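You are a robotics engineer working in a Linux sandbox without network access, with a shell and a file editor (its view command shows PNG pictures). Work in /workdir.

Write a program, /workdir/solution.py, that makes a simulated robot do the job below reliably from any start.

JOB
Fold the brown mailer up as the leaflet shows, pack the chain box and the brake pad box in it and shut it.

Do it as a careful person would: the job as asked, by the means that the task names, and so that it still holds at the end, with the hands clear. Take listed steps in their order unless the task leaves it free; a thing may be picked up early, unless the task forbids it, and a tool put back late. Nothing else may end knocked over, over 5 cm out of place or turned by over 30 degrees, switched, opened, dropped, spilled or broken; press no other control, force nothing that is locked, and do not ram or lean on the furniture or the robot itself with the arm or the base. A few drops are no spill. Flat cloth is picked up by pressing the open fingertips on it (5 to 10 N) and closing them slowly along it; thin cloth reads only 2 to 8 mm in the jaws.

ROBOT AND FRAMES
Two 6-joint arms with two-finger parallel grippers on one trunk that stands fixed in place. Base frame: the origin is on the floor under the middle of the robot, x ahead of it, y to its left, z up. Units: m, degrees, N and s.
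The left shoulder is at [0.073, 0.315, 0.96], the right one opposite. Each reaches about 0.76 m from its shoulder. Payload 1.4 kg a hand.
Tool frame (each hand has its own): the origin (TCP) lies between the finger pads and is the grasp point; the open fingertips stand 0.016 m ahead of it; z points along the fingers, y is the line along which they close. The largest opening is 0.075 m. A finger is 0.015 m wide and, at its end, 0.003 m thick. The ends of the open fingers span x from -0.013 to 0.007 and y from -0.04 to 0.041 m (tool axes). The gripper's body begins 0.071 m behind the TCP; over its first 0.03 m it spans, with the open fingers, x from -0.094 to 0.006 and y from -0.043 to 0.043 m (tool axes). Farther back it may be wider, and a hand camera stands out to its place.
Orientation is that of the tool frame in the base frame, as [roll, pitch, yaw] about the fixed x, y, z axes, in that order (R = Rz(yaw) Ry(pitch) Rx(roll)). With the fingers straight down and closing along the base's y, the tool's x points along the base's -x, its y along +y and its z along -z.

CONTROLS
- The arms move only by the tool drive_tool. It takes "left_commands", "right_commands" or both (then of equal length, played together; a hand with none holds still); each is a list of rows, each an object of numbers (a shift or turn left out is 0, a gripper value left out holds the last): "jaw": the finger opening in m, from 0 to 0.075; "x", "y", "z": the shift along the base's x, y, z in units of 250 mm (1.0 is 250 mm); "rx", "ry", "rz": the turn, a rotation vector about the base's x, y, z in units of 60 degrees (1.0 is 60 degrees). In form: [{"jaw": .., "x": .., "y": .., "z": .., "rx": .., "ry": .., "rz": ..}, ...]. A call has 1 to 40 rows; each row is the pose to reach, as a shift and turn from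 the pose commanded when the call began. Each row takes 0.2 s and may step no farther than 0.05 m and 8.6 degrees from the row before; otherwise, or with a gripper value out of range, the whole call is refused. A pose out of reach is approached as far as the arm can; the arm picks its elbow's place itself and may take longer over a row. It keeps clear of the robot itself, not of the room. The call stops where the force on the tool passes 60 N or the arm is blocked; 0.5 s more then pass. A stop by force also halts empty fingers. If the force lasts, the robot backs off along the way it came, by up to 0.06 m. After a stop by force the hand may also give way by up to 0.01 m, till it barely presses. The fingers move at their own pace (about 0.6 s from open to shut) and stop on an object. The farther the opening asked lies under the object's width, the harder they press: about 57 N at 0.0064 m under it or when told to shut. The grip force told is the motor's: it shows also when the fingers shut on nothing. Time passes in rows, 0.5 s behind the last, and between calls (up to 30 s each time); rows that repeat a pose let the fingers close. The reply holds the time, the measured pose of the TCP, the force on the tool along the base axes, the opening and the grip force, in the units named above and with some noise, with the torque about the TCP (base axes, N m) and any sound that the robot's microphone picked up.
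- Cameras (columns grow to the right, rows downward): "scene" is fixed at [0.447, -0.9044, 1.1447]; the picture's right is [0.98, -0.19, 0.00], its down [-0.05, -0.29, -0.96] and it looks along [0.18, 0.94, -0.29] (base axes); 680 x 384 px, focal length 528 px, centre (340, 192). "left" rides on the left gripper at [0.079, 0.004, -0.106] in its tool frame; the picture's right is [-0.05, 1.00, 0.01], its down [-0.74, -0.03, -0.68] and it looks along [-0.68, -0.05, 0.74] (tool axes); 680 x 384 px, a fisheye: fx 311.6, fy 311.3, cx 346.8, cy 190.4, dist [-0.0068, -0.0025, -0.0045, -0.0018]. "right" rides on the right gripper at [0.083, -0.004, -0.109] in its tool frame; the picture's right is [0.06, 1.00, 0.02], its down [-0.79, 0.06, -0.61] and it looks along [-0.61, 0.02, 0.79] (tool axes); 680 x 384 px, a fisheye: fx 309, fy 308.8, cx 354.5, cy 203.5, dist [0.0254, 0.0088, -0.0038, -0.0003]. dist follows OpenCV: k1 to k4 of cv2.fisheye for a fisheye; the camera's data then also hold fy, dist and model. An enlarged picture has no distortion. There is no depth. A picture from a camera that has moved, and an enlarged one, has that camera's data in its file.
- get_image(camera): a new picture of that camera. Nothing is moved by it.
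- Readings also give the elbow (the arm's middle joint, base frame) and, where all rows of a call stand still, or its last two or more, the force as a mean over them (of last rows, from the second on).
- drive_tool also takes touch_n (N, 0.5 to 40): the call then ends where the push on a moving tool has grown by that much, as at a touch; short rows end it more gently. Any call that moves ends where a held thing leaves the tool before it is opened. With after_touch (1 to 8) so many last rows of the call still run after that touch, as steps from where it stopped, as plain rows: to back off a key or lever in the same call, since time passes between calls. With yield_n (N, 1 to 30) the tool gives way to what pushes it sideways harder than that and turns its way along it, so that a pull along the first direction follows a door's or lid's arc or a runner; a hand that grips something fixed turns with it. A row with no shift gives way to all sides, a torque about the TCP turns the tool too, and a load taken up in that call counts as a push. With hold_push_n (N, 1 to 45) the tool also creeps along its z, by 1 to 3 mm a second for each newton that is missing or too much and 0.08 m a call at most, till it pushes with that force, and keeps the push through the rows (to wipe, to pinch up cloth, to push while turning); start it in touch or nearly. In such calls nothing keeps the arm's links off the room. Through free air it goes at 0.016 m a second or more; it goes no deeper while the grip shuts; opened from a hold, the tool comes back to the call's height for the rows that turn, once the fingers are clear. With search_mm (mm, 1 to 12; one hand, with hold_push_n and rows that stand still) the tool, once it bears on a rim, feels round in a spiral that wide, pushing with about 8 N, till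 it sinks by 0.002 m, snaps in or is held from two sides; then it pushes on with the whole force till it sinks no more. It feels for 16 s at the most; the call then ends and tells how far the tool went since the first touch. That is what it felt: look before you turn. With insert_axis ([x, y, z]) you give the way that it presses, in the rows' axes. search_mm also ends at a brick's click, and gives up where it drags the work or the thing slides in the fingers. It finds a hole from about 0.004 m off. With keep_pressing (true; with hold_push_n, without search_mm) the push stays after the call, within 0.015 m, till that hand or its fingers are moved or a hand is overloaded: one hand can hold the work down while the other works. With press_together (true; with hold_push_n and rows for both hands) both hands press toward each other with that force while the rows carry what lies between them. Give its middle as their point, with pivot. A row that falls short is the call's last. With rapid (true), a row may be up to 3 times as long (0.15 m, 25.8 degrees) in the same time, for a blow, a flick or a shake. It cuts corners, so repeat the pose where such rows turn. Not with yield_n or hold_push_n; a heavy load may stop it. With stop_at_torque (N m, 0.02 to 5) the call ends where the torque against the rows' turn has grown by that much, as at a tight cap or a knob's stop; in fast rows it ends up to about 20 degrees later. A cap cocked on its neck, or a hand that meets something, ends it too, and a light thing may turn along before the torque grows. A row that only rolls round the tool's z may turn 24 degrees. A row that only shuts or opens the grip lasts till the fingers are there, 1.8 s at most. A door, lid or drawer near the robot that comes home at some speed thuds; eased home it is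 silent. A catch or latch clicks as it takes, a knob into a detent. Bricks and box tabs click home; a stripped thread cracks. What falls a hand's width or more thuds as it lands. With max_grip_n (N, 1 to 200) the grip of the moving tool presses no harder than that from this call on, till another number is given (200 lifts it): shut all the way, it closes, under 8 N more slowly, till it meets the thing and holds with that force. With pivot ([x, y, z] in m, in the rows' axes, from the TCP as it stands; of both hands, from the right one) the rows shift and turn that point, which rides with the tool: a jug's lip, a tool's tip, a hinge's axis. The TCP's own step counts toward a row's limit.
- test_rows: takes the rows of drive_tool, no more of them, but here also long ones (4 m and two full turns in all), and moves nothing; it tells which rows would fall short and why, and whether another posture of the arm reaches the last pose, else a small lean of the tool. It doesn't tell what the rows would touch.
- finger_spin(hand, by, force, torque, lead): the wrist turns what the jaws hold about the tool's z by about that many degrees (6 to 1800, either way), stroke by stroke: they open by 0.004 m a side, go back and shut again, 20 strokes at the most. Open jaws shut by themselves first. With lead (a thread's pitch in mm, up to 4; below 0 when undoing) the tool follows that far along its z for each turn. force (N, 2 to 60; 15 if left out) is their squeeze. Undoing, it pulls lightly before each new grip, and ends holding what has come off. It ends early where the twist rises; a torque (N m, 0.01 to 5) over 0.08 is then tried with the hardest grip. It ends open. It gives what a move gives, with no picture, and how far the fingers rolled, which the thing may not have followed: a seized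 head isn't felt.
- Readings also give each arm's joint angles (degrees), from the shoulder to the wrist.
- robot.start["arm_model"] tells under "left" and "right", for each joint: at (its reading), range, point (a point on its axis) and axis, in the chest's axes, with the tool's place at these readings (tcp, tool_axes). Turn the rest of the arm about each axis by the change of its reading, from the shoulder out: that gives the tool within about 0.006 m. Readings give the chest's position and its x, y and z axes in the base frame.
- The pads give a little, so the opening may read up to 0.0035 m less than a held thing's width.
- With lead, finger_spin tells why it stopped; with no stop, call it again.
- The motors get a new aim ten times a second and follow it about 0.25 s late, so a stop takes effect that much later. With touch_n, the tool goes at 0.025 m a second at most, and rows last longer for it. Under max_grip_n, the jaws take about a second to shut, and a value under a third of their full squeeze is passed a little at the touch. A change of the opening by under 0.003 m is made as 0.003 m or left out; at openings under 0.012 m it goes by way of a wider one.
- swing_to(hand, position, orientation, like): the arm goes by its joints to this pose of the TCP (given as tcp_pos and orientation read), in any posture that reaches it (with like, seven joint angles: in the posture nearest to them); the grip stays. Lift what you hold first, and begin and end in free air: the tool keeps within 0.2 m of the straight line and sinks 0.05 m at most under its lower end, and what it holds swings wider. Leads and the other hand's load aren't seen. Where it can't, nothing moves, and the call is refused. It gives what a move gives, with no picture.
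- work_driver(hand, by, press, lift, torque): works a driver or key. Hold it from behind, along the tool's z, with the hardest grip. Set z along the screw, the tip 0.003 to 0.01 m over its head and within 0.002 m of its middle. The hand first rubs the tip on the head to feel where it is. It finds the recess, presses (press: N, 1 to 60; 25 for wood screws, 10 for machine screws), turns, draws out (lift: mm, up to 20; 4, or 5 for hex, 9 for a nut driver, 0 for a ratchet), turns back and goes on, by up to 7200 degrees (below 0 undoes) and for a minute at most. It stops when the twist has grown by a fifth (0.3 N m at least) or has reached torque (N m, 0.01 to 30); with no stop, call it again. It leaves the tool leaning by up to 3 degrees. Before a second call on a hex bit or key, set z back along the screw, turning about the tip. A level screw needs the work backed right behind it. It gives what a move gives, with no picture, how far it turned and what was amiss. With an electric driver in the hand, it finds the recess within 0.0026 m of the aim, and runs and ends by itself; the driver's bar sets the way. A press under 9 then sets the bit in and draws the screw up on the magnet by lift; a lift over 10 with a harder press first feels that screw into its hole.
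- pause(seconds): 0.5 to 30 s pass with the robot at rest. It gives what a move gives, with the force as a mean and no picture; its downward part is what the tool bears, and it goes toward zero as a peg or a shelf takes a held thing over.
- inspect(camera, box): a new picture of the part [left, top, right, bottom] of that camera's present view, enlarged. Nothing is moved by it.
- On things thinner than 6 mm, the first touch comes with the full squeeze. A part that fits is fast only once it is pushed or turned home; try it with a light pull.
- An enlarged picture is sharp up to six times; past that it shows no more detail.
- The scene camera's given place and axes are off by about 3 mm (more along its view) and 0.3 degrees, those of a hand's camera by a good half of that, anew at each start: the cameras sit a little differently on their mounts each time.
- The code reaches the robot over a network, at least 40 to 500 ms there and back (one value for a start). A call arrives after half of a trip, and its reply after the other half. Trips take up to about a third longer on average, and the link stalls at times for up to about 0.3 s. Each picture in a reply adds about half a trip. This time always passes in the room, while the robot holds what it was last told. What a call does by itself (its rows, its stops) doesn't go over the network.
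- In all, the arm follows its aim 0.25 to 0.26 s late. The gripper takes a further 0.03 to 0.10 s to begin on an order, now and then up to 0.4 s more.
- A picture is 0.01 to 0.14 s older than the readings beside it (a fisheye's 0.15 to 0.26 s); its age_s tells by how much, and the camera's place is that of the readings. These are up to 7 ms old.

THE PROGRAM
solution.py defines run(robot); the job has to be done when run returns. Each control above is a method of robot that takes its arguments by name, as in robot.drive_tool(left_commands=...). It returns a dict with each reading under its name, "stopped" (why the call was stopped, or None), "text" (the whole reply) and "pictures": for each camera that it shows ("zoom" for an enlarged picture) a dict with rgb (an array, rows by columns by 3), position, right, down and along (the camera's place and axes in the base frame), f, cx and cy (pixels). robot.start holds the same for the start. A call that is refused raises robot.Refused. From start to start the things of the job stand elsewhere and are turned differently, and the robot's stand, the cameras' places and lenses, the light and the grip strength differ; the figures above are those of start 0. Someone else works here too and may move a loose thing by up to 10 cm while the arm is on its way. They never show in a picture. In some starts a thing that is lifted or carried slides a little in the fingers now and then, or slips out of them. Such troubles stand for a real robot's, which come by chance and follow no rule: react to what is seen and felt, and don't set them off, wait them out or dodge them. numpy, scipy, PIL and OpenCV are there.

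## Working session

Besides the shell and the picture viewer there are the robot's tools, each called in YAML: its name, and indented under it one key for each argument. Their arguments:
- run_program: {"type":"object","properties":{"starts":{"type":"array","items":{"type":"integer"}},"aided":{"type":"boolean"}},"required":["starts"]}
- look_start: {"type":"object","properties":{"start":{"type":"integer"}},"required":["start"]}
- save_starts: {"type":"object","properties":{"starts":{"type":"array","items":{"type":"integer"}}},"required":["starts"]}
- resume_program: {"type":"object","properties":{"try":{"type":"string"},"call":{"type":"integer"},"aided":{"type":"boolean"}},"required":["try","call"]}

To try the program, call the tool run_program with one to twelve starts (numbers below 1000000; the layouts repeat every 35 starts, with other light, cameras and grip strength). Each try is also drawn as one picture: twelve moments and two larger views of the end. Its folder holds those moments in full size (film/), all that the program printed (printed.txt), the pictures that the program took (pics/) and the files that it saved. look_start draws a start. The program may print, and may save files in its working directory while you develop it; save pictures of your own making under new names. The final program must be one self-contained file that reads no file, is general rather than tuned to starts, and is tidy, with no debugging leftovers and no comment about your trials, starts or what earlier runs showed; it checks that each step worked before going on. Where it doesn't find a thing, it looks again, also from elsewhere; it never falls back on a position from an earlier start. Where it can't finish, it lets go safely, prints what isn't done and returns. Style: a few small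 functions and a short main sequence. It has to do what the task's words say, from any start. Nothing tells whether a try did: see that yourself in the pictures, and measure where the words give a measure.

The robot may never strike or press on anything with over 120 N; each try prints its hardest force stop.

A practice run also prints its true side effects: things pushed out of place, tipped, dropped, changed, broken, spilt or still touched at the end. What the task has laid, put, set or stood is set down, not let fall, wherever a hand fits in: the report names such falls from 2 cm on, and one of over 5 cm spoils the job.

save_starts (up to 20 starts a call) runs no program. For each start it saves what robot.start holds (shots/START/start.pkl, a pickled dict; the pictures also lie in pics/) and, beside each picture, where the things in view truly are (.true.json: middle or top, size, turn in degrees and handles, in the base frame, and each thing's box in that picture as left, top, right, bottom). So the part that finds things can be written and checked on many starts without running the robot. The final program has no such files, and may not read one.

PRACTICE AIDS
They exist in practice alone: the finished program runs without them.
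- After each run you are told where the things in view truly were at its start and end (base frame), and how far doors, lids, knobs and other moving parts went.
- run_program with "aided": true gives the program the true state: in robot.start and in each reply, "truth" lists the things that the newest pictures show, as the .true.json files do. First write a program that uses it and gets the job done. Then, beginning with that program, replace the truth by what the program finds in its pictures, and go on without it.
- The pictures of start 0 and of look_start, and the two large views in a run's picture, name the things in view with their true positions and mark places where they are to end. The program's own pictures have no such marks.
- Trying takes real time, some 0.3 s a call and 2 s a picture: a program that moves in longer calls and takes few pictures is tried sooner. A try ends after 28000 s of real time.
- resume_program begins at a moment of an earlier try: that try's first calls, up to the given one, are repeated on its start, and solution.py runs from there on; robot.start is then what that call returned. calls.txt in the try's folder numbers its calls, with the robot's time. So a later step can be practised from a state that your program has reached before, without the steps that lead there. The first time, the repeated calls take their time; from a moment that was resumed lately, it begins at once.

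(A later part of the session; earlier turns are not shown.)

```bash
cd /workdir; cat src/j_sides.py src/k_lid.py src/l_main.py
```

```text
# ---------------------------------------------------------------- the ears and the side walls

def fold_ear(rig, mailer, side, ear):
    def at(angle, out=0):
        flat_point = 129, way * np.interp(angle, (10, 60, 145), (66, 73, 64)), np.interp(angle, (0, 70), (-6, -4))
        point = mailer.spot(ear[RIGHT], flat_point, {ear[RIGHT]: angle, wall: np.interp(angle, (0, 30), (84, 88))})
        if wall == BACK:
            return mailer.hand(side, point + out * X, -90, 53, np.interp(angle, (-15, 35, 145), (-10, -45, -60)))
        return mailer.hand(side, point + out * X, 0, 44, np.interp(angle, (0, 100), (-45, 0)))

    wall, way = (BACK, 1) if ear is BACK_EAR else (FRONT, -1)
    hold_down(rig, mailer, -side)
    approach(rig, mailer, side, at(-28, 35), 0)
    mailer.hoped = {ear[side]: 82}
    if not mailer.locked(wall):
        mailer.angles[wall] = 78  # it gives way a little
    rig.labour(side, [at(angle) for angle in (-28, -10, 10, 35, 60, 85, 110, 130, 146)], 5)
    rig.wait(12)
    rig.ease(side, [at(125), at(105), at(85), at(50), at(35, 45)])
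    observe(rig, mailer, side, (50, 30 - 40 * way, 30))
    return mailer.angles[ear[side]] > 68


def square_walls(rig, mailer, side):
    """Push the front wall upright again, and the back wall by the bent wing, turning that back out of the way."""
    def wing(x, wall, angle):
        point = mailer.spot(WING[RIGHT], (x, 160, CARD / 2), {BACK: wall, LID: 0, WING[RIGHT]: angle})
        return mailer.hand(side, point, -angle, 35, -angle)

    hold_down(rig, mailer, -side)
    push = [mailer.hand(side, (75, y, 45), 0, 44, -45) for y in (-85, -57, -85)]
    approach(rig, mailer, side, push[0], 0)
    rig.trace({side: push[1:2]}, 4)
    rig.trace({side: push[2:]}, 4)
    bent = np.clip(mailer.angles[WING[side]], 0, 18)
    approach(rig, mailer, side, wing(160, 80, bent), 60)
    rig.trace({side: [wing(106, 80, bent)]})
    mailer.hoped = {FRONT: 85, BACK: 84, WING[side]: 3}
    rig.grip(side, 0)
    rig.trace({side: [wing(106, 89, -1.2 * bent)]}, 2)
    rig.wait(5)
    rig.trace({side: [wing(106, 90, 0)]}, 2)
    rig.grip(side, 50)
    rig.trace({side: [wing(165, 86, 0)]}, 20)


def strip_slope(mailer, side):
    return sum(mailer.angles[part[side]] for part in (OUTER, RIM, INNER))


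def lift_strip(rig, mailer, side):
    """Push a finger's pad against a side strip's end and bend the strip up, so that a finger fits under it."""
    def at(angle, radius):
        return finger(mailer, side, (156.3, 0, -0.5) + radius * rot(Y, -angle) @ X, np.clip(angle - 14, 10, 44), 14, 40)

    hold_down(rig, mailer, -side)
    approach(rig, mailer, side, at(0, 72), 40)
    mailer.hoped.update({OUTER[side]: 1, RIM[side]: 18, INNER[side]: 4})
    rig.trace({side: [at(0, 67)]}, 1.5)
    push_against(rig, mailer, side, -9, 3)
    rig.trace({side: [at(13, 67), at(26, 68)]}, 2)
    for angle in range(36, 67 if strip_slope(mailer, side) < 3 else 87, 10):
        rig.arms[side].push = -6 * mailer.frame[:3, :3] @ (rot(Y, 28 - angle) @ X * (side, 1, 1))
        rig.trace({side: [at(angle, 70)]}, 3)
    rig.ease(side, [at(45, 70), at(20, 95)])
    push_against(rig, mailer, side, 0)


def roll_in(rig, mailer, side):
    """Raise the outer wall from under the strip's end; one finger then holds it while the other rolls the rest in."""
    def under(angle):
        point = (93.3, -10, 0) + (77 + angle / 15) * rot(Y, -angle) @ X
        jaw = np.interp(angle, (35, 80), (0, 43))
        return jaw, finger(mailer, side, point, np.interp(angle, (4, 70), (53, 60)), 25, -jaw)

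    def astride(z, lean, jaw=26):
        return jaw, finger(mailer, side, (96.5, -10, z), lean, 25, jaw)

    arm = rig.arms[side]
    roll = [*map(astride, (58, 57, 56, 54, 50, 41, 32, 22), (60, 45, 30, 15, 0, 0, 0, 0))]
    approach(rig, mailer, side, finger(mailer, side, (240, -10, 6), 53, 25), 0)
    for x in (218, 204, 190, 170):
        rig.trace({side: [finger(mailer, side, (x, -10, 6), 53, 25)]})
        if norm(arm.lag) > 10:
            raise Trouble('the finger does not slide under the %s' % INNER[side])
    # Creasing the wall's top swings the ears in under the inner wall: back off for them to spring out again.
    for stroke in ([*map(under, range(8, 93, 12)), astride(54, 60, 32), *roll[:5]], roll[1:]):
        arm.push = 0 * Z
        for arm.jaw, target in stroke:
            rig.labour(side, [target], 8)
            if arm.lag[2] < -16:
                raise Trouble('the %s is caught on an ear' % INNER[side])
    rig.ease(side, [finger(mailer, side, (85, -10, 22), 13, 25)])
    withdraw(rig, mailer, -side)
    rig.trace({side: [finger(mailer, side, (89, -10, 22), 0, 25)]})


def seat_tabs(rig, side):
    """Squeeze the rolled wall until its tabs have crept over the floor to their slots, then pull it down into them."""
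    arm, rig.clicks = rig.arms[side], 0
    for _ in range(6):
        rig.grip(side, 0)
        rig.wait(6)
        if arm.opening < 11:
            break
        rig.grip(side, 34)
    if not 6 < arm.opening < 11:
        raise Trouble('the %s did not roll in' % INNER[side])
    rig.press({side: -35 * Z})
    for force in (200, 35, 25, 18, 12):
        if rig.clicks < 2:
            rig.grip(side, 0, force)
            rig.wait(2)
    return rig.clicks >= 2


def lock_side(rig, mailer, side):
    """Roll a side strip in over the ears and see that it stays."""
    if not all(mailer.angles[ear[side]] > 68 or fold_ear(rig, mailer, side, ear) for ear in (BACK_EAR, FRONT_EAR)):
        return False
    if not mailer.locked(FRONT):
        square_walls(rig, mailer, side)
    if strip_slope(mailer, side) < 10:
        lift_strip(rig, mailer, side)
    observe(rig, mailer, side, (130, 0, 0))
    if strip_slope(mailer, side) < 10:
        return False
    hold_down(rig, mailer, -side)
    mailer.hoped = {OUTER[side]: 52, RIM[side]: 46, INNER[side]: 35}  # where it springs to unless it locks
    roll_in(rig, mailer, side)
    if seat_tabs(rig, side):
        locked = FRONT, BACK, *(part[side] for part in (FRONT_EAR, BACK_EAR, OUTER, RIM, INNER))
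        mailer.angles, mailer.hoped = {**mailer.angles, **dict.fromkeys(locked, 90)}, {}
    observe(rig, mailer, side)
    return mailer.locked(INNER[side])


# ---------------------------------------------------------------- shutting the lid

def fold_wing(rig, mailer, side):
    """Swing a wing round with one fingertip; the other finger comes to back the lid."""
    def at(angle):
        tip = mailer.spot(WING[RIGHT], (122, 162, -2), {LID: np.interp(angle, (0, 20, 90), (0, 9, 0)), WING[RIGHT]: angle})
        rig.arms[side].jaw = jaw = 57 - tip[1] if angle > 90 else 43
        return tongs(mailer, side, tip + jaw / 2 * Y, 62)

    hold_down(rig, mailer, -side)
    approach(rig, mailer, side, at(-15), 43)
    mailer.hoped = {WING[side]: 93, LID: 0}
    for angle in (15, 40, 65, 90, 110, 125, 140, 152, 162):
        rig.labour(side, [at(angle)], 6)
    rig.wait(12)
    for jaw in (35, 55, 75):
        rig.arms[side].jaw = jaw
        rig.ease(side, [tongs(mailer, side, (50, 59 - jaw / 2, 109), 62)], 4)
    withdraw(rig, mailer, side)
    withdraw(rig, mailer, -side)
    observe(rig, mailer, side, (60, 30, 110))
    return mailer.angles[WING[side]] > 80


def fold_flap(rig, mailer, side):
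    """Pinch the tuck flap and turn it about its crease."""
    def at(lid, flap, y=231):
        return tongs(mailer, side, mailer.spot(FLAP, (20, y, 1.5), {BACK: 89, LID: lid, FLAP: flap}), 45, lid + flap)

    hold_down(rig, mailer, -side)
    approach(rig, mailer, side, at(mailer.angles[LID], mailer.angles[FLAP]), 50)
    mailer.hoped = {LID: -3, FLAP: 51}
    rig.grip(side, 0, 25)
    rig.arms[side].push = 3 * mailer.frame[:3, 1] - 8 * Z
    rig.trace({side: [at(-4, 10), at(-6, 30), at(-10, 60), at(-15, 91)]}, 3)
    rig.wait(20)
    rig.ease(side, [at(-8, 75), at(0, 52)], 3)
    rig.grip(side, 20)
    rig.trace({side: [at(0, 50, 295)]})
    withdraw(rig, mailer, side)
    withdraw(rig, mailer, -side)
    observe(rig, mailer, side, (60, 30, 130))
    return mailer.angles[FLAP] > 42


def tuck_flap(rig, mailer, side):
    """With one finger on the flap and one on the lid, bend the flap on and bring it in behind the front wall.

    It is the flap's spring that keeps the lid shut, so the flap is bent no farther than it has to be.
    """
    arc = [tongs(mailer, side, mailer.spot(FLAP, (15, 264, -3), {LID: lid, FLAP: flap}) + 25 * Y, 45)
           for lid, flap in ((0, 30), (0, 48), (6, 55), (8, 65), (8, 77), (8, 90), (8, 102))]
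    approach(rig, mailer, side, arc[0], 50, 130)
    rig.labour(side, arc[1:], 6)
    for lid in (18, 28, 36, 42, 45, 45, 46, 46, 48, 51, 54, 57, 61, 66):
        angles = {LID: lid, FLAP: np.interp(lid, (18, 45), (106, 112))}
        front, back = mailer.spot(FLAP, (15, 261, -1), angles), mailer.spot(LID, (15, 183, -1), angles)
        rig.arms[side].jaw = norm(back - front)
        rig.labour(side, [tongs(mailer, side, (front + back) / 2, 45, bearing((back - front)[1:]))], 7)


def guide_flap(rig, mailer, side):
    """With the lid half shut, push the flap's edge back over the front wall and go in there like a shoehorn."""
    def at(flap, gap=0):
        lean = np.interp(flap, (85, 112), (0, 10))
        edge = mailer.spot(FLAP, (-25, 277, 0), {LID: 53, FLAP: flap})
        return tongs(mailer, side, edge - rot(X, lean) @ (0, 39 + gap, min(14, edge[2] - 72)), 38, lean)

    approach(rig, mailer, side, at(52, 15), 70)
    rig.labour(side, [*map(at, (52, 70, 85, 97, 105, 112)), *(shift(z=-down) @ at(118) for down in (2, 9, 17))], 7)


def shut_lid(rig, mailer, side):
    """One hand tucks the flap in; the other takes the lid over and presses it home."""
    lead_in = tuck_flap if mailer.angles[LID] < 15 else 45 < mailer.angles[LID] < 62 and guide_flap
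    if lead_in:
        hold_down(rig, mailer, -side)
        mailer.hoped = {LID: 91, FLAP: 88}
        lead_in(rig, mailer, side)
    arc = [tongs(mailer, -side, mailer.spot(LID, (62, 200, -3), {LID: angle}), 52) for angle in (45, 60, 68, 75, 82, 90)]
    approach(rig, mailer, -side, arc[0], 0, 110 if lead_in else 175)
    mailer.hoped = {LID: 91, FLAP: 88}
    rig.labour(-side, arc[1:4], 6)
    if lead_in:
        rig.ease(side, [rig.arms[side].goal @ shift(z=-45)], 4)
        withdraw(rig, mailer, side)
    rig.labour(-side, arc[4:])
    rig.press({-side: -8 * Z})
    rig.wait(20)
    withdraw(rig, mailer, -side)
    rig.wait(5)
    observe(rig, mailer, side)
    return mailer.angles[LID] > 84


# ---------------------------------------------------------------- the job

STEPS = [
    ('moving the chain box aside', clear_box, CHAIN),
    ('moving the brake pad box aside', clear_box, PADS),
    ('laying the blank square', square_blank),
    ('lifting a wing', lift_wing, RIGHT),
    ('bending the back wall', bend_back, RIGHT),
    ('raising the front wall', raise_front, RIGHT),
    ('raising the back wall', raise_back, LEFT),
    *(('folding the ' + ear[side], fold_ear, side, ear) for side in (LEFT, RIGHT) for ear in (BACK_EAR, FRONT_EAR)),
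    *(('locking the ' + INNER[side], lock_side, side) for side in (RIGHT, LEFT)),
    ('packing the chain box', pack_box, CHAIN, CARD),
    ('packing the brake pad box', pack_box, PADS, CARD + BOX_SIZE[CHAIN][2]),
    *(('folding the ' + WING[side], fold_wing, side) for side in (LEFT, RIGHT)),
    ('folding the tuck flap', fold_flap, RIGHT),
    ('shutting the lid', shut_lid, RIGHT),
]


def let_go(rig, mailer):
    """Set a held box back where it lay and take the hands clear, the holding one last."""
    for side, arm in sorted(rig.arms.items(), key=lambda entry: -entry[1].push[2]):
        with suppress(Trouble, rig.robot.Refused):
            if arm.opening > arm.jaw + 35:
                rig.reach({side: arm.pickup}, 0, max(25, arm.goal[2, 3]))
                rig.grip(side, 75)
            withdraw(rig, mailer, side)
            rig.rise(side)


def attempt(rig, mailer, what, step, *arguments):
    """Repeat a step until it is seen to have worked."""
    for again in range(5):
        try:
            if mailer.hoped or again and any(mailer.angles.values()):
                observe(rig, mailer, LEFT if 'left' in what else RIGHT)
            if mailer.angles[BACK] > 70 and mailer.angles[LID] < 15 and (abs(way_home(mailer)) > (25, 35, 12)).any():
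                square_tray(rig, mailer)
            if step(rig, mailer, *arguments):
                return
            reason = 'it did not come out right'
        except (Trouble, rig.robot.Refused) as trouble:
            reason = trouble
            let_go(rig, mailer)
    let_go(rig, mailer)
    raise Trouble('%s failed: %s' % (what, reason))


def run(robot):
    rig, steps = Rig(robot), list(STEPS)
    try:
        mailer = survey(rig)[0]
        while steps:
            attempt(rig, mailer, *steps[0])
            del steps[0]
    except (Trouble, robot.Refused) as trouble:
        print('Stopped: %s. Not done: %s.' % (trouble, ', '.join(step[0] for step in steps)))
```

```bash
cd /workdir; cat src/d_motion.py src/g_around.py
```

```text
class Rig:
    """Moves the hands, in true poses of the world frame, and takes pictures."""

    def __init__(self, robot):
        self.robot = robot
        self.arms = {side: Arm(robot.start, side) for side in (LEFT, RIGHT)}
        self.unsure, self.came_in, self.clicks = set(self.arms), {}, 0

    def call(self, control, **arguments):
        reply = getattr(self.robot, control)(**arguments)
        for arm in self.arms.values():
            arm.read(reply)
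        self.clicks += sum(line.count('click') for line in re.findall(r'heard.*', reply['text']))
        return reply

    def wait(self, seconds):
        self.call('pause', seconds=seconds)

    def play(self, tracks, **options):
        """Run rows of joint angles, for one arm or both."""
        count = min(40, max(map(len, tracks.values())))
        arms, before = [self.arms[side] for side in tracks], {side: arm.reading for side, arm in self.arms.items()}
        rows = {arm.name + '_commands': arm.rows([*track, *[track[-1]] * count][:count]) for arm, track in zip(arms, tracks.values())}
        reply = self.call('drive_tool', **rows, **options)
        stopped, short = reply['stopped'], re.findall(r'short by ([\d.]+) m and ([\d.]+)', reply['text'])
        if stopped or short:
            self.unsure |= set(self.arms)
        if stopped:  # a stop makes each arm's order the pose that it had under its load
            for side, arm in self.arms.items():
                arm.order = arm.reading if side in tracks else before[side]
        if stopped and 'left the tool' in stopped:
            return self.go_on(tracks, int(re.search(r'\d+|$', stopped)[0] or count) - 1, **options)
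        if stopped or any(1000 * float(metres) + float(degrees) > 12 for metres, degrees in short):
            for arm in self.arms.values() if stopped else arms:
                arm.aim, arm.order, arm.push, arm.load = arm.joints, arm.order if stopped else arm.reading, 0 * Z, 0 * Z
            raise Trouble('a move fell short (%s)' % (stopped or 'out of reach'))
        if count < max(map(len, tracks.values())):
            self.play({side: track[min(count, len(track) - 1):] for side, track in tracks.items()}, **options)

    def go_on(self, tracks, row, **options):
        """After a stop, build the pushes up again and run the rest of the rows."""
        rests = {}
        for side, arm in self.arms.items():
            rest = list(tracks.get(side, [])[row:]) or [arm.aim]
            arm.load, rests[side] = 0 * Z, rest[:1] * 14 + rest
        self.play(rests, **options)

    def joints_for(self, side, target, seed=None):
        arm = self.arms[side]
        joints, margin = arm.solve(target, seed)
        if margin < -15:
            raise Trouble('a place is out of reach for the %s hand' % arm.name)
        return joints if margin > 2 else arm.within_limits(joints)

    def trace(self, paths, pace=10, **options):
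        """Take hands along straight lines through poses, by so many mm a row; two hands keep in step."""
        tracks = {side: [self.arms[side].aim] for side in paths}
        last = [self.arms[side].goal for side in paths]
        for poses in zip(*paths.values()):
            steps = [np.r_[(b - a)[:3, 3], untwist(b @ inv(a))[3:]] for a, b in zip(last, poses)]
            count = 1 + int(max(max(norm(step[:3]) / pace, norm(step[3:]) / 7) for step in steps))
            for side, start, step in zip(paths, last, steps):
                for part in np.arange(1, count + 1) / count:
                    target = pose(rot(step[3:], part) @ start[:3, :3], start[:3, 3] + part * step[:3])
                    tracks[side].append(self.joints_for(side, target, tracks[side][-1]))
            last = poses
        self.play({side: track[1:] for side, track in tracks.items()}, **options)

    def labour(self, side, path, most=10):
        """Trace against a load: at each pose the push is set anew by how far the soft wrist trails."""
        arm = self.arms[side]
        for target in path:
            self.trace({side: [target]}, 6)
            push = arm.push + 0.2 * arm.lag
            arm.push = push / max(1, norm(push) / most)

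    def ease(self, side, path, pace=10):
        """Trace while the push dies away."""
        self.arms[side].push = 0 * Z
        self.trace({side: path}, pace)

    def glide(self, targets):
        """Take hands through free air to poses, joint by joint."""
        tracks = {}
        for side, target in targets.items():
            arm, end = self.arms[side], self.joints_for(side, target)
            poses = [arm.chain(joints)[0] for joints in np.linspace(arm.aim, end, 9)]
            steps = [untwist(inv(a) @ b) for a, b in zip(poses, poses[1:])]
            count = 1 + int(8 * max(max(norm(step[:3]) / 40, norm(step[3:]) / 8) for step in steps))
            tracks[side] = np.linspace(arm.aim, end, count + 1)[1:]
        self.play(tracks)
        for side in self.unsure & set(targets):
            self.restate(self.arms[side])

    def rise(self, *sides, height=90):
        """Stop pushing and take the hands straight up."""
        if any(self.arms[side].push.any() for side in sides):
            self.press(dict.fromkeys(sides, 0 * Z))
        goals = {side: self.arms[side].goal for side in sides}
        self.trace({side: [shift(z=max(0, height - goal[2, 3])) @ goal] for side, goal in goals.items()}, 20)

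    def reach(self, targets, jaw, height=120):
        """Go up, over and gently down to poses."""
        self.rise(*targets, height=height)
        for side in targets:
            self.arms[side].jaw = jaw
        self.glide({side: shift(z=height - target[2, 3]) @ target for side, target in targets.items()})
        self.trace({side: [shift(z=6) @ target, shift(z=3) @ target, target] for side, target in targets.items()}, 20)

    def restate(self, arm):
        """Rows are relative: give the pose once outright, so that the robot's order is known."""
        tcp = arm.order @ inv(TIPS)
        angles = Rotation.from_matrix(tcp[:3, :3]).as_euler('xyz', degrees=True)
        self.call('swing_to', hand=arm.name, position=list(tcp[:3, 3] / 1000), orientation=list(angles))
        self.unsure.discard(arm.side)

    def park(self, *sides):
        self.glide({side: hand_at((290, -430 * side, 200), 180 + 30 * side) for side in sides})

    def grip(self, side, jaw, force=200):
        self.arms[side].jaw = jaw
        self.play({side: [self.arms[side].aim] * 2}, max_grip_n=force)

    def press(self, pushes):
        """Push with these forces from where the hands stand, and through the moves that follow."""
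        for side, push in pushes.items():
            self.arms[side].push = push
        count = 1 + int(max(norm(arm.push - arm.load) for arm in self.arms.values()) / PUSH_STEP)
        self.play({side: [self.arms[side].aim] * count for side in pushes})

    def look(self, side):
        arm = self.arms[side]
        self.wait(0.5)
        return View(self.robot.get_image(camera=arm.name)['pictures'][arm.name], arm)


# ---------------------------------------------------------------- moving about the mailer

def finger(mailer, side, point, out, toward_robot, jaw=0):
    """A hand that closes along the mailer's x and leans outward, with its outer fingertip at the point."""
    return mailer.hand(side, point, -90, out) @ pose(rot(Y, -toward_robot), (0, side * jaw / 2, 0))


def tongs(mailer, side, point, out, toward_robot=0):
    """A hand that leans outward and closes across the mailer's x, turned about that toward the robot."""
    turn = about(np.multiply(point, (side, 1, 1)), X, toward_robot)
    return mailer.frame @ turn @ inv(mailer.frame) @ mailer.hand(side, point, 0, out)


def way_out(mailer, side, hand, height):
    """From a pose up, outward and to a place beside the mailer where a hand can turn freely."""
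    x, y, z = carry(inv(mailer.frame), hand[:3, 3])
    z = max(z, height)
    stops = *[(x, y, z)] * 3, (side * max(side * x, 160), y, z), (185 * side, -15, 130)
    return [pose(hand[:3, :3], point) for point in carry(mailer.frame, stops)]


def withdraw(rig, mailer, side):
    if rig.arms[side].load.any():
        rig.press({side: 0 * Z})
    if side in rig.came_in:
        if rig.arms[side].jaw + 1.5 < rig.arms[side].opening < 30:
            rig.grip(side, 30)
        rig.trace({side: way_out(mailer, side, rig.arms[side].goal, rig.came_in.pop(side))}, 25)


def approach(rig, mailer, side, target, jaw, height=90):
    withdraw(rig, mailer, side)
    *way, beside = way_out(mailer, side, target, height)
    rig.arms[side].jaw = jaw
    rig.glide({side: beside})
    rig.came_in[side] = height
    rig.trace({side: way[::-1] + [shift(z=up) @ target for up in (6, 3, 0)]}, 20)


def observe(rig, mailer, side, middle=(65, 25, 30)):
    """See where the mailer lies and how its creases stand: as they were, or as hoped for after working them."""
    views, states = [], [mailer.hoped, {}] if mailer.hoped else [{}]
    if LID in mailer.hoped:
        states += [{LID: 30}, {LID: 55}]
    doubts = {**{name: 3 for name, angle in mailer.angles.items() if angle % 90}, **dict.fromkeys(mailer.hoped, 10)}
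    near = [0], (8, 8, 4)
    far = [25 * Z, -25 * Z, *(60 * heading(angle) for angle in range(0, 360, 60))], (30, 30, 12)
    withdraw(rig, mailer, side)
    for camera, enough in ((100, 0.42), (135, 0.38), (170, 0.3)):
        views.append(look_at(rig, side, mailer.hand(side, middle, 0)[:3, 3], 330, 10, -camera * side))
        for moves, astray in (near, far):
            guesses = [Mailer(mailer.place + move, mailer.mat, {**mailer.angles, **state}) for move in moves for state in states]
            fits = [fit_mailer(guess, views, doubts, astray) for guess in guesses]
            fits = [fit for fit in fits if fit[0] > enough + 0.25 * (FLAP in mailer.hoped)]
            if fits:
                fitted = max(fits, key=lambda fit: (fit[0] - 0.3) * fit[1])[2]
                mailer.angles.update({name: fitted.angles[name] for name in mailer.hoped})
                for name in (FRONT_EAR[side], BACK_EAR[side], WING[side]):
                    if mailer.angles[BACK] > 70 and not mailer.locked(name):
                        mailer.angles[name] += scan_crease(fitted, views, name) - fitted.angles[name]
                mailer.place, mailer.hoped = fitted.place, {}
                return
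    raise Trouble('the mailer does not look as it should')


def press_on(rig, mailer, side, spot, jaw):
    """Press down; on a wall's top also inward, or the leaning fingers would slide off it."""
    approach(rig, mailer, side, spot, jaw)
    rig.press({side: -28 * Z - 7 * side * mailer.frame[:3, 0] * (spot[2, 3] > 50)})
    if norm((rig.arms[side].hand - spot)[:3, 3]) > 45:
        raise Trouble('the holding hand slipped off')


def hold_down(rig, mailer, side, where=None):
    """Press the mailer on the mat, and see with the other hand that it is still where it was.

    Open fingers press at a given place. Else the hand presses the floor, pinches its side wall once that stands,
    or presses on that wall's top once the lid is ready to come down.
    """
    for _ in range(4):
        if where:
            spot, jaw = mailer.hand(side, (*where, CARD), -where[1] / 3, 34 + where[0] / 25, -where[1] / 3), 70
        elif mailer.angles[FLAP] > 35:
            spot, jaw = finger(mailer, side, (93, 0, 63), 35, 15, 5), 5
        elif mailer.locked(INNER[side]):
            spot, jaw = finger(mailer, side, (89.5, -22, 48), 0, 38), None
        else:
            spot, jaw = mailer.hand(side, (44, 28, CARD), 0, 33, -46), 0
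        if rig.arms[side].push.any() and norm(rig.arms[side].goal - spot) < 10:
            return
        if not where:
            withdraw(rig, mailer, -side)
        pinch_wall(rig, mailer, side, spot) if jaw is None else press_on(rig, mailer, side, spot, jaw)
        observe(rig, mailer, -side)
    raise Trouble('the mailer does not stay under the hand')


def pinch_wall(rig, mailer, side, spot):
    approach(rig, mailer, side, spot, 40)
    rig.grip(side, 0, 25)
    if not 5 < rig.arms[side].opening < 16:
        raise Trouble('a side wall was missed')
    rig.press({side: -15 * Z})


def push_against(rig, mailer, side, outward, down=0):
    """Push along the mailer's x with one hand, while the holding hand pushes back."""
    push = outward * side * mailer.frame[:3, 0]
    rig.press({side: push - down * Z, -side: rig.arms[-side].push * Z - push / 2})
```

```bash
cd /workdir; cat src/a_geometry.py src/b_mailer.py src/c_arm.py; cat dev/tr
```

```text
"""Fold the mailer as the leaflet shows, pack the chain box and the brake pad box, and shut it.

Lengths are in mm and angles in degrees. The world frame lies under the base frame, z = 0 on the mat.
The mailer's frame lies under the middle of its floor, x to its right side and y toward its lid.
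A hand's pose is that of the point between its fingertips.
"""
import re
from contextlib import suppress
from functools import cached_property

import cv2
import numpy as np
from numpy.linalg import inv, norm
from scipy.spatial.transform import Rotation

X, Y, Z = np.eye(3)
LEFT, RIGHT = -1, 1


class Trouble(Exception):
    """A step did not work."""


# ---------------------------------------------------------------- geometry

def rot(axis, angle=1.0):
    return cv2.Rodrigues(np.radians(angle) * np.asarray(axis, float))[0]


def pose(turn=np.eye(3), place=(0, 0, 0)):
    result = np.eye(4)
    result[:3, :3], result[:3, 3] = turn, place
    return result


def shift(x=0, y=0, z=0):
    return pose(place=(x, y, z))


def from_axes(axes, metres):
    return pose(Rotation.from_matrix(np.transpose(axes)).as_matrix(), 1000 * np.array(metres))


def about(point, axis, angle=1.0):
    turn = rot(axis, angle)
    return pose(turn, point - turn @ point)


def lying(x, y, yaw):
    return pose(rot(Z, yaw), (x, y, 0))


def twist(six):
    return pose(rot(six[3:]), six[:3])


def untwist(frame):
    return np.r_[frame[:3, 3], Rotation.from_matrix(frame[:3, :3]).as_rotvec(degrees=True)]


def carry(frame, points):
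    return np.asarray(points, float) @ frame[:3, :3].T + frame[:3, 3]


def heading(angle):
    return rot(Z, angle)[:, 0]


def bearing(vector):
    return np.degrees(np.arctan2(vector[1], vector[0]))


def wrap(angle, period=360):
    return (angle + period / 2) % period - period / 2


def hand_at(point, camera, lean=0, toward=0):
    """Fingers down with the camera on the given bearing, then leaning toward another bearing."""
    return pose(rot(heading(toward + 90), lean) @ rot(Z, camera) @ np.diag([1.0, -1, -1]), point)


def jacobian(function, values, step=0.01):
    here = function(values)
    return here, np.array([function(values + d) - here for d in step * np.eye(len(values))]).T / step


# ---------------------------------------------------------------- the mailer's cut

CARD = 3.0
FLOOR, FRONT, BACK, LID, FLAP = 'floor', 'front wall', 'back wall', 'lid', 'tuck flap'
FRONT_EAR, BACK_EAR, OUTER, RIM, INNER, WING = (
    {LEFT: 'left ' + name, RIGHT: 'right ' + name}
    for name in ('front ear', 'back ear', 'outer wall', 'wall top', 'inner wall', 'wing'))


def cut_panels():
    """Each panel of the flat blank: its parent, a point on its crease, the way out from that, its outline."""
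    def mirrored(half, flip):
        return np.vstack([half, np.multiply(half[::-1], flip)])

    ear = np.array([(90, 56.8), (135.4, 56.8), (139.4, 60.5), (139.4, 98.5), (114.8, 112.7), (90, 114.4)])
    wing = np.array([(82.3, 119.2), (91.2, 120.4), (99.9, 124.1), (108.8, 130.1), (117.8, 138.8),
                     (126.7, 149.7), (135.4, 162.9), (135.4, 194.7), (82.3, 214.1)])
    flap = [(77.3, 221.2), (77.3, 255.6), (75.5, 263.8), (71.1, 270.8), (64.1, 275.2), (55.9, 277)]
    panels = {FLOOR: (None, -54, -Y, mirrored([(93.3, -54), (93.3, 54)], (-1, 1))),
              FRONT: (FLOOR, 54, -Y, mirrored([(90, -117), (90, -54)], (-1, 1))),
              BACK: (FLOOR, 54, Y, mirrored([(90, 54), (90, 117)], (-1, 1))),
              LID: (BACK, 117, Y, mirrored([(82.3, 117), (82.3, 221.2)], (-1, 1))),
              FLAP: (LID, 221.2, Y, mirrored(flap, (-1, 1)))}
    for s in (LEFT, RIGHT):
        panels[FRONT_EAR[s]] = FRONT, 90, s * X, ear * (s, -1)
        panels[BACK_EAR[s]] = BACK, 90, s * X, ear * (s, 1)
        panels[WING[s]] = LID, 82.3, s * X, wing * (s, 1)
        panels[OUTER[s]] = FLOOR, 93.3, s * X, mirrored([(s * 93.3, 55.3), (s * 156.3, 55.3)], (1, -1))
        panels[RIM[s]] = OUTER[s], 156.3, s * X, mirrored([(s * 156.3, 51.3), (s * 163.2, 51.3)], (1, -1))
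        panels[INNER[s]] = RIM[s], 163.2, s * X, mirrored([(s * 163.2, 51.3), (s * 223.4, 47.8)], (1, -1))
    return {name: (parent, reach * out + CARD / 2 * Z, out, outline)
            for name, (parent, reach, out, outline) in panels.items()}


PANELS = cut_panels()


def sides_of(outline):
    """The start, the run and the outward normal of each side of a convex outline."""
    run = np.roll(outline, -1, 0) - outline
    normal = run[:, ::-1] * (1, -1) / norm(run, axis=1)[:, None]
    return outline, run, normal * np.sign(((outline - outline.mean(0)) * normal).sum(1))[:, None]


def outside(outline, points):
    """How far points lie outside a convex outline."""
    start, _, normal = sides_of(outline)
    return (points[..., :2] @ normal.T - (start * normal).sum(1)).max(-1)


def cut_edges(name):
    """Points along a panel's plain cut edges, with their outward normals."""
    rows = np.array([(*(start + run * part), 0, *normal, 0)
                     for start, run, normal in zip(*sides_of(PANELS[name][3]))
                     for part in np.arange(2, norm(run) - 1, 4) / norm(run)])
    points, normals = rows[:, :3], rows[:, 3:]
    x, y = abs(points[:, :2]).T
    plain = ~((x > 223) & (y > 16) & (y < 41)) & ~((x < 13) & (points[:, 1] < -116))
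    for panel in PANELS.values():
        plain &= outside(panel[3], points + 0.5 * normals) > 0
    return points[plain], normals[plain]


EDGES = {name: cut_edges(name) for name in PANELS}


class Mailer:
    """Where the mailer is thought to lie (x, y, yaw), the mat under it and how far each crease is folded."""

    def __init__(self, place, mat=None, angles=None):
        self.place, self.mat = np.array(place, float), mat
        self.angles, self.hoped = dict(angles or dict.fromkeys(PANELS, 0.0)), {}

    @property
    def frame(self):
        return lying(*self.place)

    def locked(self, name):
        return self.angles[name] == 90

    def folds(self, changes={}):
        """For each panel, the motion from the flat blank to its folded place, in the mailer's frame."""
        angles, folds = {**self.angles, **changes}, {None: np.eye(4)}
        for name, (parent, crease, out, _) in PANELS.items():
            folds[name] = folds[parent] @ about(crease, (out[1], -out[0], 0), angles[name])
        return folds

    def seams(self):
        folds = self.folds()
        return np.vstack([carry(folds[name], points) for name, points in SEAMS.items()])

    def spot(self, name, flat_point, changes={}):
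        return carry(self.folds(changes)[name], flat_point)

    def hand(self, side, point, camera, lean=0, toward=0):
        """A hand's pose in the world from one given for the mailer's right side."""
        camera, toward = 90 + side * (camera - 90), 90 + side * (toward - 90)
        return self.frame @ hand_at(np.multiply(point, (side, 1, 1)), camera, lean, toward)


# ---------------------------------------------------------------- the arms

JOINTS = [0, 1, 3, 4, 5, 6]
TIPS = shift(1.5, 0, 16)
LINK_WEIGHTS = np.array([14.4, 9.6, 4.6, 3.9, 6.9])
PUSH_STEP = 2.5
GIVE = np.array([0.27, 0.22, 0.3, 5, 5, 6])  # of each joint, per N m
# An arm's errors: joint offsets, sag of four joints per N m, camera tilt, place over the mat, shoulder tilt.
USUAL_ERRORS = np.r_[np.zeros(6), 0.04, 0.13, 0.45, 0.9, 0, 0, 0, 0, 0, -740, 0, -0.7]
ERROR_SPREAD = np.r_[0.4, 0.6, 0.6, 3, 2, 2, 0.04, 0.06, 0.15, 0.2, [0.15] * 3, 15, 3, 20, 0.3, 0.4]


class Arm:
    """One arm's kinematics, with the errors between its readings and its true pose."""

    def __init__(self, start, side):
        self.side, self.name = side, 'left' if side == LEFT else 'right'
        model = {key: np.array(value) for key, value in start['arm_model'][self.name].items()}
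        chest = from_axes(start['chest axes'], start['chest position'])
        self.zero, self.range = model['at'][JOINTS], model['range'][JOINTS]
        self.points = carry(chest, 1000 * model['point'][JOINTS])
        axes = model['axis'][JOINTS] @ chest[:3, :3].T
        self.axes = axes / norm(axes, axis=1)[:, None]
        self.tips = chest @ from_axes(model['tool_axes'], model['tcp']) @ TIPS
        self.errors, self.mat_tint, self.pickup = USUAL_ERRORS, None, None
        self.read(start)
        self.aim, self.order, self.jaw = self.joints, self.reading, self.opening
        self.push = self.load = np.zeros(3)
        lens = start['pictures'][self.name]
        self.mount = inv(self.reading) @ from_axes([lens['right'], lens['down'], lens['along']], lens['position'])

    def read(self, reply):
        self.joints = np.array(reply[self.name + '_joint angles'])[JOINTS]
        turn = Rotation.from_euler('xyz', reply[self.name + '_orientation'], degrees=True).as_matrix()
        self.reading = from_axes(turn.T, reply[self.name + '_tcp_pos']) @ TIPS
        self.opening = 1000 * reply[self.name + '_grip_width']
        self.force = np.array(reply[self.name + '_wrist_force'])

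    def chain(self, joints):
        """The hand's pose and each joint's point and axis, in the base frame of a faultless arm."""
        frame, points, axes = np.eye(4), np.zeros((6, 3)), np.zeros((6, 3))
        for j, angle in enumerate(joints - self.zero):
            points[j], axes[j] = carry(frame, self.points[j]), frame[:3, :3] @ self.axes[j]
            frame = frame @ about(self.points[j], self.axes[j], angle)
        return frame @ self.tips, points, axes

    def slack(self, joints, errors):
        """How far the joints truly stand from their readings."""
        hand, points, axes = self.chain(joints)
        centres = np.vstack([(points[1:4] + points[2:5]) / 2, points[5] - 40 * hand[:3, 2],
                             carry(hand, (-42, 0, -106))])
        levers = np.array([LINK_WEIGHTS[j:] @ (centres[j:] - points[j + 1]) for j in range(4)]) / 1000
        torques = axes[1:5, 1] * levers[:, 0] - axes[1:5, 0] * levers[:, 1]
        return errors[:6] + np.r_[0, errors[6:10] * torques, 0]

    def stand(self, errors):
        return shift(*errors[13:16]) @ about(self.points[1], (*errors[16:], 0))

    def true_pose(self, joints, errors=None):
        errors = self.errors if errors is None else errors
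        return self.stand(errors) @ self.chain(joints + self.slack(joints, errors))[0]

    def correction(self, joints, errors=None):
        """What takes a pose that is read at these joints to the true one."""
        return self.true_pose(joints, errors) @ inv(self.chain(joints)[0])

    @property
    def goal(self):
        return self.true_pose(self.aim)

    @property
    def hand(self):
        return self.correction(self.joints) @ self.reading

    @property
    def lag(self):
        """How far the fingertips trail their goal; the arm bends under its push by more than the readings tell."""
        return (self.goal - self.hand)[:3, 3] + 0.8 * self.load

    def step_to(self, aim):
        """Take the next aim, with the soft joints wound up for the push that the fingertips are to give."""
        hand, points, axes = self.chain(aim)
        self.load = self.load + (self.push - self.load) / max(1, norm(self.push - self.load) / PUSH_STEP)
        torques = np.cross(axes, hand[:3, 3] - points) @ self.load / 1000
        step = untwist(inv(self.order) @ self.chain(aim + GIVE * torques)[0])
        self.aim, self.order = aim, self.order @ twist(step / max(1, norm(step[:3]) / 46, norm(step[3:]) / 8.5))

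    def rows(self, aims):
        """The rows of one call that lead through these aims."""
        begin, rows = self.order @ inv(TIPS), []
        for aim in aims:
            self.step_to(aim)
            tcp = self.order @ inv(TIPS)
            values = *(tcp - begin)[:3, 3] / 250, *untwist(tcp @ inv(begin))[3:] / 60, min(self.jaw, 75) / 1000
            rows.append(dict(zip(('x', 'y', 'z', 'rx', 'ry', 'rz', 'jaw'), map(float, values))))
        return rows

    def handiest(self, poses):
        """The first of these poses that leaves the arm room in its joints, else the one that leaves most."""
        def room(target):
            joints, margin = self.solve(target)
            return min(margin - 10, joints[2] - 70, 0)

        return max(poses, key=room)

    def solve(self, target, seed=None):
        """The joint readings that bring the hand to a pose, and their margin to the joints' limits."""
        target = inv(self.stand(self.errors)) @ target
        if seed is None:
            swing = bearing(carry(target, (-45, 0, -190)) - self.points[0])
            seed = (self.side * swing, 40, 70, 50, 90, self.side * wrap(swing - bearing(-target[:3, 0])))
        joints = np.array(seed, float)
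        for _ in range(40):
            hand, points, axes = self.chain(joints)
            turn = cv2.Rodrigues(target[:3, :3] @ hand[:3, :3].T)[0].ravel()
            miss = np.r_[target[:3, 3] - hand[:3, 3], 200 * turn]
            if norm(miss) < 0.05:
                break
            slope = np.hstack([np.cross(axes, hand[:3, 3] - points), 200 * axes])
            step = np.degrees(np.linalg.solve(slope @ slope.T + 10 * np.eye(6), slope @ miss))
            joints += step * min(1, 25 / abs(step).max())
        joints = wrap(joints - self.slack(joints - self.errors[:6], self.errors))
        margin = min((joints - self.range[:, 0]).min(), (self.range[:, 1] - joints).min())
        return joints, margin if norm(miss) < 1 else -90 - norm(miss)

    def within_limits(self, joints):
        """Where the wrist is at its stop, the hand's lean gives way and the fingertips keep their place."""
        place = self.chain(joints)[0][:3, 3]
        joints = joints.clip(*(self.range + (2, -2)).T)
        for _ in range(3):
            hand, points, axes = self.chain(joints)
            joints[:3] += np.degrees(np.linalg.solve(np.cross(axes, hand[:3, 3] - points)[:3].T, place - hand[:3, 3]))
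        return joints


#!/bin/bash
# tr [first last] : trace lines of the newest run that changed something
d=$(ls -d /workdir/runs/* | tail -1); [ -n "$3" ] && d=/workdir/runs/$3
cut -d' ' -f1,3- $d/trace.txt | grep -v '^#[0-9]* | $' | awk -v a=${1:-0} -v b=${2:-99999} '{n=substr($1,2)+0; if(n>=a&&n<=b)print}'
```

```bash
cd /workdir; awk '{n=substr($1,2)+0} n>=425 && n<=475' runs/083_start54/trace.txt | cut -c1-220
```

```text
#425 lock_side/roll_in/trace L[-218 -12 6] e[0 -2 0] w0 | 
#426 lock_side/roll_in/trace L[-205 -10 6] e[-1 0 0] w0 | 
#427 lock_side/roll_in/trace L[-190 -9 5] e[0 1 -1] w0 | liw=6 lwt=26 low=2
#428 lock_side/roll_in/trace L[-170 -9 5] e[0 1 -1] w0 | liw=9 lwt=34 low=6
#429 roll_in/labour/trace L[-170 -10 8] e[0 0 -3] w0 | 
#430 roll_in/labour/trace L[-167 -9 25] e[0 1 -1] p[0 0 1] w0 | row=90 low=11
#431 roll_in/labour/trace L[-163 -9 40] e[-3 1 -2] p[0 0 1] w0 | liw=6 lwt=29 low=20
#432 roll_in/labour/trace L[-153 -9 52] e[0 1 0] p[0 0 1] w10 | low=36
#433 roll_in/labour/trace L[-143 -10 61] e[1 0 3] p[1 -1 2] w20 | low=50
#434 roll_in/labour/trace L[-131 -12 64] e[1 -2 2] p[0 -1 1] w32 | low=62 lbe=86
#435 roll_in/labour/trace L[-117 -11 66] e[1 -1 3] p[0 0 1] w43 | low=74 lfe=88
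#436 roll_in/labour/trace L[-101 -11 65] e[0 -1 1] p[0 0 1] w43 | low=86 lbe=89
#437 roll_in/labour/trace L[-89 -11 68] e[0 -1 0] p[0 0 1] w32 | lwt=38 low=90 lfe=90
#438 roll_in/labour/trace L[-89 -10 70] e[1 0 0] p[0 0 1] w26 | lwt=34
#439 roll_in/labour/trace L[-88 -10 68] e[-1 1 2] p[0 0 1] w26 | lwt=47 liw=9
#440 roll_in/labour/trace L[-86 -10 63] e[0 0 0] p[0 0 1] w26 | M[427 1 -88] lwt=75
#441 roll_in/labour/trace L[-86 -10 60] e[-2 0 3] p[0 0 1] w26 | lwt=97
#442 roll_in/labour/trace L[-82 -8 53] e[2 2 3] p[1 0 0] w26 | lwt=100 liw=28
#443 roll_in/labour/trace L[-89 -8 64] e[-1 2 -2] w26 | lwt=75 liw=15 low=84
#444 roll_in/labour/trace L[-84 -8 64] e[2 2 1] w26 | lwt=72 low=90
#445 roll_in/labour/trace L[-84 -9 58] e[0 1 0] p[0 -1 0] w26 | lwt=96
#446 roll_in/labour/trace L[-81 -9 53] e[2 1 3] p[0 -1 0] w26 | lwt=100 liw=28
#447 roll_in/labour/trace L[-82 -10 43] e[2 0 3] p[-1 -2 0] w26 | liw=45
#448 roll_in/labour/trace L[-84 -12 33] e[0 -2 1] p[-1 -2 -1] w26 | liw=58
#449 roll_in/labour/trace L[-83 -14 22] e[1 -3 0] p[-1 -2 -1] w26 | liw=61
#450 roll_in/ease/trace L[-82 -12 21] e[3 -2 -1] w26 | lwt=98
#451 roll_in/withdraw/press R[90 -22 49] e[1 0 1] w9 | 
#452 roll_in/withdraw/grip R[89 -22 49] e[0 0 1] w30 | rwt=78
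#453 roll_in/withdraw/trace R[184 -16 130] e[-1 -1 0] w30 | 
#454 lock_side/roll_in/trace L[-86 -10 23] e[3 0 1] w26 | M[429 7 -88]
#455 lock_side/seat_tabs/grip L[-85 -8 24] e[4 2 2] w8 | M[434 -2 -86] liw=112 lwt=68
#456 lock_side/seat_tabs/wait | 
#457 lock_side/seat_tabs/press L[-91 -18 12] e[-2 -8 -10] p[0 0 -35] w8 | tilt=2
#458 lock_side/seat_tabs/grip | 
#459 lock_side/seat_tabs/wait | 
#460 lock_side/seat_tabs/grip | 
#461 lock_side/seat_tabs/wait | 
#462 lock_side/seat_tabs/grip | 
#463 lock_side/seat_tabs/wait | 
#464 lock_side/seat_tabs/grip | 
#465 lock_side/seat_tabs/wait | 
#466 lock_side/seat_tabs/grip | 
#467 lock_side/seat_tabs/wait | 
#468 observe/withdraw/press L[-87 -7 24] e[2 3 2] w8 | tilt=0
#469 observe/withdraw/grip L[-88 -7 23] e[1 3 1] w30 | M[432 6 -87] liw=89 lwt=71
#470 observe/withdraw/trace L[-185 -15 130] e[0 0 0] w30 | M[385 126 -103] low=88 liw=84 lwt=67 l=-0 tilt=37
#471 observe/look_at/glide L[-157 3 191] e[2 1 0] w75 | M[394 88 -94] lfe=85 low=52 liw=63 lwt=53 lbe=85 tilt=88
#472 look/look/wait | 
#473 look_at/look/look | 
#474 observe/look_at/glide L[-128 -49 192] e[0 -1 0] w75 | 
#475 look/look/wait | 
```

```bash
cd /workdir; for r in runs/083_start*; do echo == $r; grep -E 'seat_tabs|click' $r/trace.txt | grep -v '| $' | cut -c1-150 | sed 's/lock_side\/seat_tabs\///' | awk '{n=substr($1,2)+0} n<560' ; done | head -120
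```

```text
== runs/083_start41
#480 grip R[87 -10 25] e[-2 1 3] w8 | M[409 5 -89] riw=110 rwt=71
#485 grip R[93 -21 12] e[4 -11 -10] p[0 0 -35] w9 | riw=99 rwt=81
#485 x >> heard: click, click
#486 wait | M[407 4 -89] riw=98 rwt=83 bw=87
== runs/083_start45
#365 grip R[84 -8 25] e[-5 2 3] w15 | M[410 5 -88] riw=97 rwt=73
#366 wait R[86 -8 24] e[-3 2 2] w9 | M[412 8 -89] riw=112 rwt=68
#377 wait | rwt=69
#453 grip R[88 -10 23] e[-1 0 1] w8 | M[411 -2 -90] riw=110 rwt=70
#460 grip | riw=106 rwt=74
#461 wait R[93 -19 12] e[4 -9 -10] p[0 0 -35] w9 | riw=102 rwt=79
#462 grip R[94 -19 11] e[5 -9 -11] p[0 0 -35] w9 | riw=98 rwt=82
#462 x >> heard: click, click
#463 wait | riw=94 rwt=86 bw=87
#545 grip L[-84 -9 25] e[5 1 3] w20 | M[414 -3 -92] liw=71 lwt=92
#546 wait L[-81 -9 26] e[8 1 4] w18 | M[415 -6 -92] liw=82 lwt=84
#548 grip L[-85 -8 24] e[4 2 3] w13 | M[417 -5 -93] liw=104 lwt=70
#549 wait L[-87 -10 24] e[2 0 2] w9 | M[418 -5 -91] liw=88 lwt=93
#549 x >> heard: click, click
#550 press L[-92 -24 11] e[-3 -14 -11] p[0 0 -35] w9 | M[416 -3 -90] fw=88
== runs/083_start46
#384 grip R[85 -9 24] e[-4 1 2] w8 | M[415 13 -87] riw=111 rwt=69
#389 grip R[92 -18 12] e[3 -8 -10] p[0 0 -35] w9 | riw=106 rwt=74
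#390 wait | riw=104 rwt=77
#391 grip R[92 -18 11] e[3 -8 -11] p[0 0 -35] w9 | riw=96 rwt=84 bw=87
#391 x >> heard: click, click
#453 grip L[-87 -7 23] e[2 3 1] w8 | M[421 12 -88] liw=109 lwt=72
#459 wait L[-92 -21 11] e[-3 -11 -11] p[0 0 -35] w9 | M[419 13 -88] liw=106 lwt=74
#460 grip | liw=98 lwt=83 bw=89
#460 x >> heard: click, click
== runs/083_start51
#382 grip R[86 -9 24] e[-3 1 2] w8 | M[417 4 -89] riw=109 rwt=71
#388 wait | riw=107 rwt=73
#389 grip | riw=105 rwt=75
#390 wait | riw=100 rwt=80 bw=85
#390 x >> heard: click, click
#451 grip L[-80 -7 26] e[9 3 4] w16 | M[422 2 -90] liw=90 lwt=79
#452 wait L[-86 -8 24] e[3 2 2] w9 | liw=107 lwt=73
#453 press L[-90 -20 13] e[-1 -10 -9] p[0 0 -35] w9 | M[423 4 -88]
#458 grip L[-91 -20 12] e[-2 -10 -10] p[0 0 -35] w9 | liw=103 lwt=77
#459 wait | liw=101 lwt=80
#460 grip L[-91 -20 12] e[-2 -10 -10] p[0 0 -35] w9 | liw=96 lwt=84 bw=89
#460 x >> heard: click, click
#461 wait | liw=94 lwt=86
== runs/083_start52
#397 grip R[85 -7 24] e[-5 4 2] w8 | M[415 4 -87] riw=113 rwt=67 tilt=2
#402 grip | riw=111 rwt=69
#403 wait | riw=109 rwt=71
#404 grip R[91 -16 12] e[2 -6 -10] p[0 0 -35] w9 | riw=102 rwt=78
#405 wait | riw=99 rwt=81 bw=87
#405 x >> heard: click, click
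#487 grip L[-80 -7 25] e[9 3 3] w17 | M[419 -3 -87] liw=88 lwt=80
#488 wait L[-81 -7 25] e[8 3 3] w14 | liw=99 lwt=74
#489 grip L[-83 -8 24] e[6 3 3] w34 | M[418 1 -88] liw=82 low=88
#490 grip L[-85 -8 24] e[4 2 2] w8 | M[421 -3 -86] liw=112 low=90 lwt=68
#492 press L[-93 -17 13] e[-4 -7 -9] p[0 0 -35] w8 | tilt=2
#496 wait | liw=109 lwt=71
#497 grip | liw=106 lwt=74
#498 wait L[-94 -17 12] e[-5 -7 -10] p[0 0 -35] w9 | M[419 -2 -86] liw=102 lwt=78
#499 grip | liw=96 lwt=84 bw=89
#499 x >> heard: click, click
#500 wait L[-94 -18 12] e[-4 -8 -10] p[0 0 -35] w9 | liw=94 lwt=86
== runs/083_start53
#344 grip R[86 -9 24] e[-3 1 2] w19 | rfe=91 riw=86 rwt=80 rbe=91
#345 wait R[86 -9 24] e[-3 1 2] w17 | M[412 -1 -87] riw=93 rwt=76
#346 grip R[86 -8 24] e[-3 2 2] w34 | rfe=89 riw=83 row=88 rwt=74
#347 grip R[87 -9 23] e[-2 1 1] w15 | rfe=93 riw=100 row=91 rwt=72
#348 wait R[88 -9 24] e[-1 1 2] w8 | M[414 1 -88] rfe=90 riw=112 rwt=68
#352 grip R[93 -18 12] e[4 -8 -10] p[0 0 -35] w9 | riw=109 rwt=71
#353 wait | riw=102 rwt=78
#354 grip R[94 -18 10] e[5 -8 -12] p[0 0 -35] w9 | riw=100 rwt=80
#354 x >> heard: click, click
#355 wait | bw=86
#437 grip L[-85 -10 23] e[4 0 1] w22 | liw=71 lwt=91
#438 wait L[-85 -10 23] e[4 0 1] w20 | liw=80 lwt=85
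#439 grip L[-85 -10 23] e[4 0 1] w34 | liw=73 low=88
#440 grip L[-86 -10 23] e[3 0 1] w19 | liw=86 low=90 lwt=81
#441 wait L[-86 -10 23] e[3 0 1] w17 | liw=93 lwt=76
#442 grip L[-87 -10 23] e[2 1 1] w34 | liw=84 low=88
#443 grip L[-87 -10 23] e[2 0 1] w16 | liw=96 low=90 lwt=74
#444 wait L[-88 -9 23] e[1 1 1] w13 | liw=104 lwt=70
#445 grip L[-87 -9 24] e[2 1 2] w34 | liw=90 low=88
#446 grip L[-88 -9 24] e[1 1 2] w13 | liw=103 low=90
#447 wait L[-89 -10 23] e[0 0 1] w8 | M[415 -1 -88] liw=110
#451 grip | liw=107 lwt=73
#452 wait L[-96 -19 11] e[-7 -9 -11] p[0 0 -35] w9 | liw=101 lwt=80
#453 x >> heard: click, click
#454 wait L[-97 -19 9] e[-7 -9 -12] p[0 0 -35] w9 | liw=99 lwt=82
== runs/083_start54
#382 grip R[88 -10 24] e[-1 0 2] w8 | M[427 3 -87] riw=111
#391 grip | riw=109 rwt=71
#393 grip R[93 -21 11] e[4 -11 -11] p[0 0 -35] w9 | riw=100 rwt=80
#393 x >> heard: click, click
#394 wait | fw=88 bw=88
#455 grip L[-85 -8 24] e[4 2 2] w8 | M[434 -2 -86] liw=112 lwt=68
#457 press L[-91 -18 12] e[-2 -8 -10] p[0 0 -35] w8 | tilt=2
== runs/083_start55
#380 grip R[86 -8 23] e[-3 2 1] w9 | M[420 1 -88] riw=110 rwt=70
#385 grip | riw=108 rwt=73
#386 wait | riw=104 rwt=76
#387 grip R[91 -21 10] e[1 -11 -12] p[0 0 -35] w9 | riw=101 rwt=80
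#388 wait | M[418 0 -88] riw=99 rwt=82 bw=87
#388 x >> heard: click, click
#470 grip L[-85 -7 23] e[4 3 1] w9 | M[426 -6 -87] liw=105 lwt=75
#475 grip | liw=100 lwt=80 bw=88
#475 x >> heard: click, click
== runs/083_start56
#364 grip R[88 -9 23] e[-1 2 1] w9 | M[412 2 -89] riw=110 rwt=71
#369 grip | riw=105 rwt=76
#370 wait | riw=101 rwt=80
#371 grip R[94 -19 10] e[5 -9 -12] p[0 0 -35] w9 | riw=98 rwt=82 fw=87 bw=87
#371 x >> heard: click, click
#433 grip L[-86 -8 25] e[3 2 3] w9 | M[417 -2 -88] liw=110 lwt=70
#434 wait | l=0
#436 grip | liw=108 lwt=72
#438 grip | liw=102 lwt=78
#439 wait | liw=100 lwt=80 fw=89 bw=89
#439 x >> heard: click, click
== runs/083_start57
```

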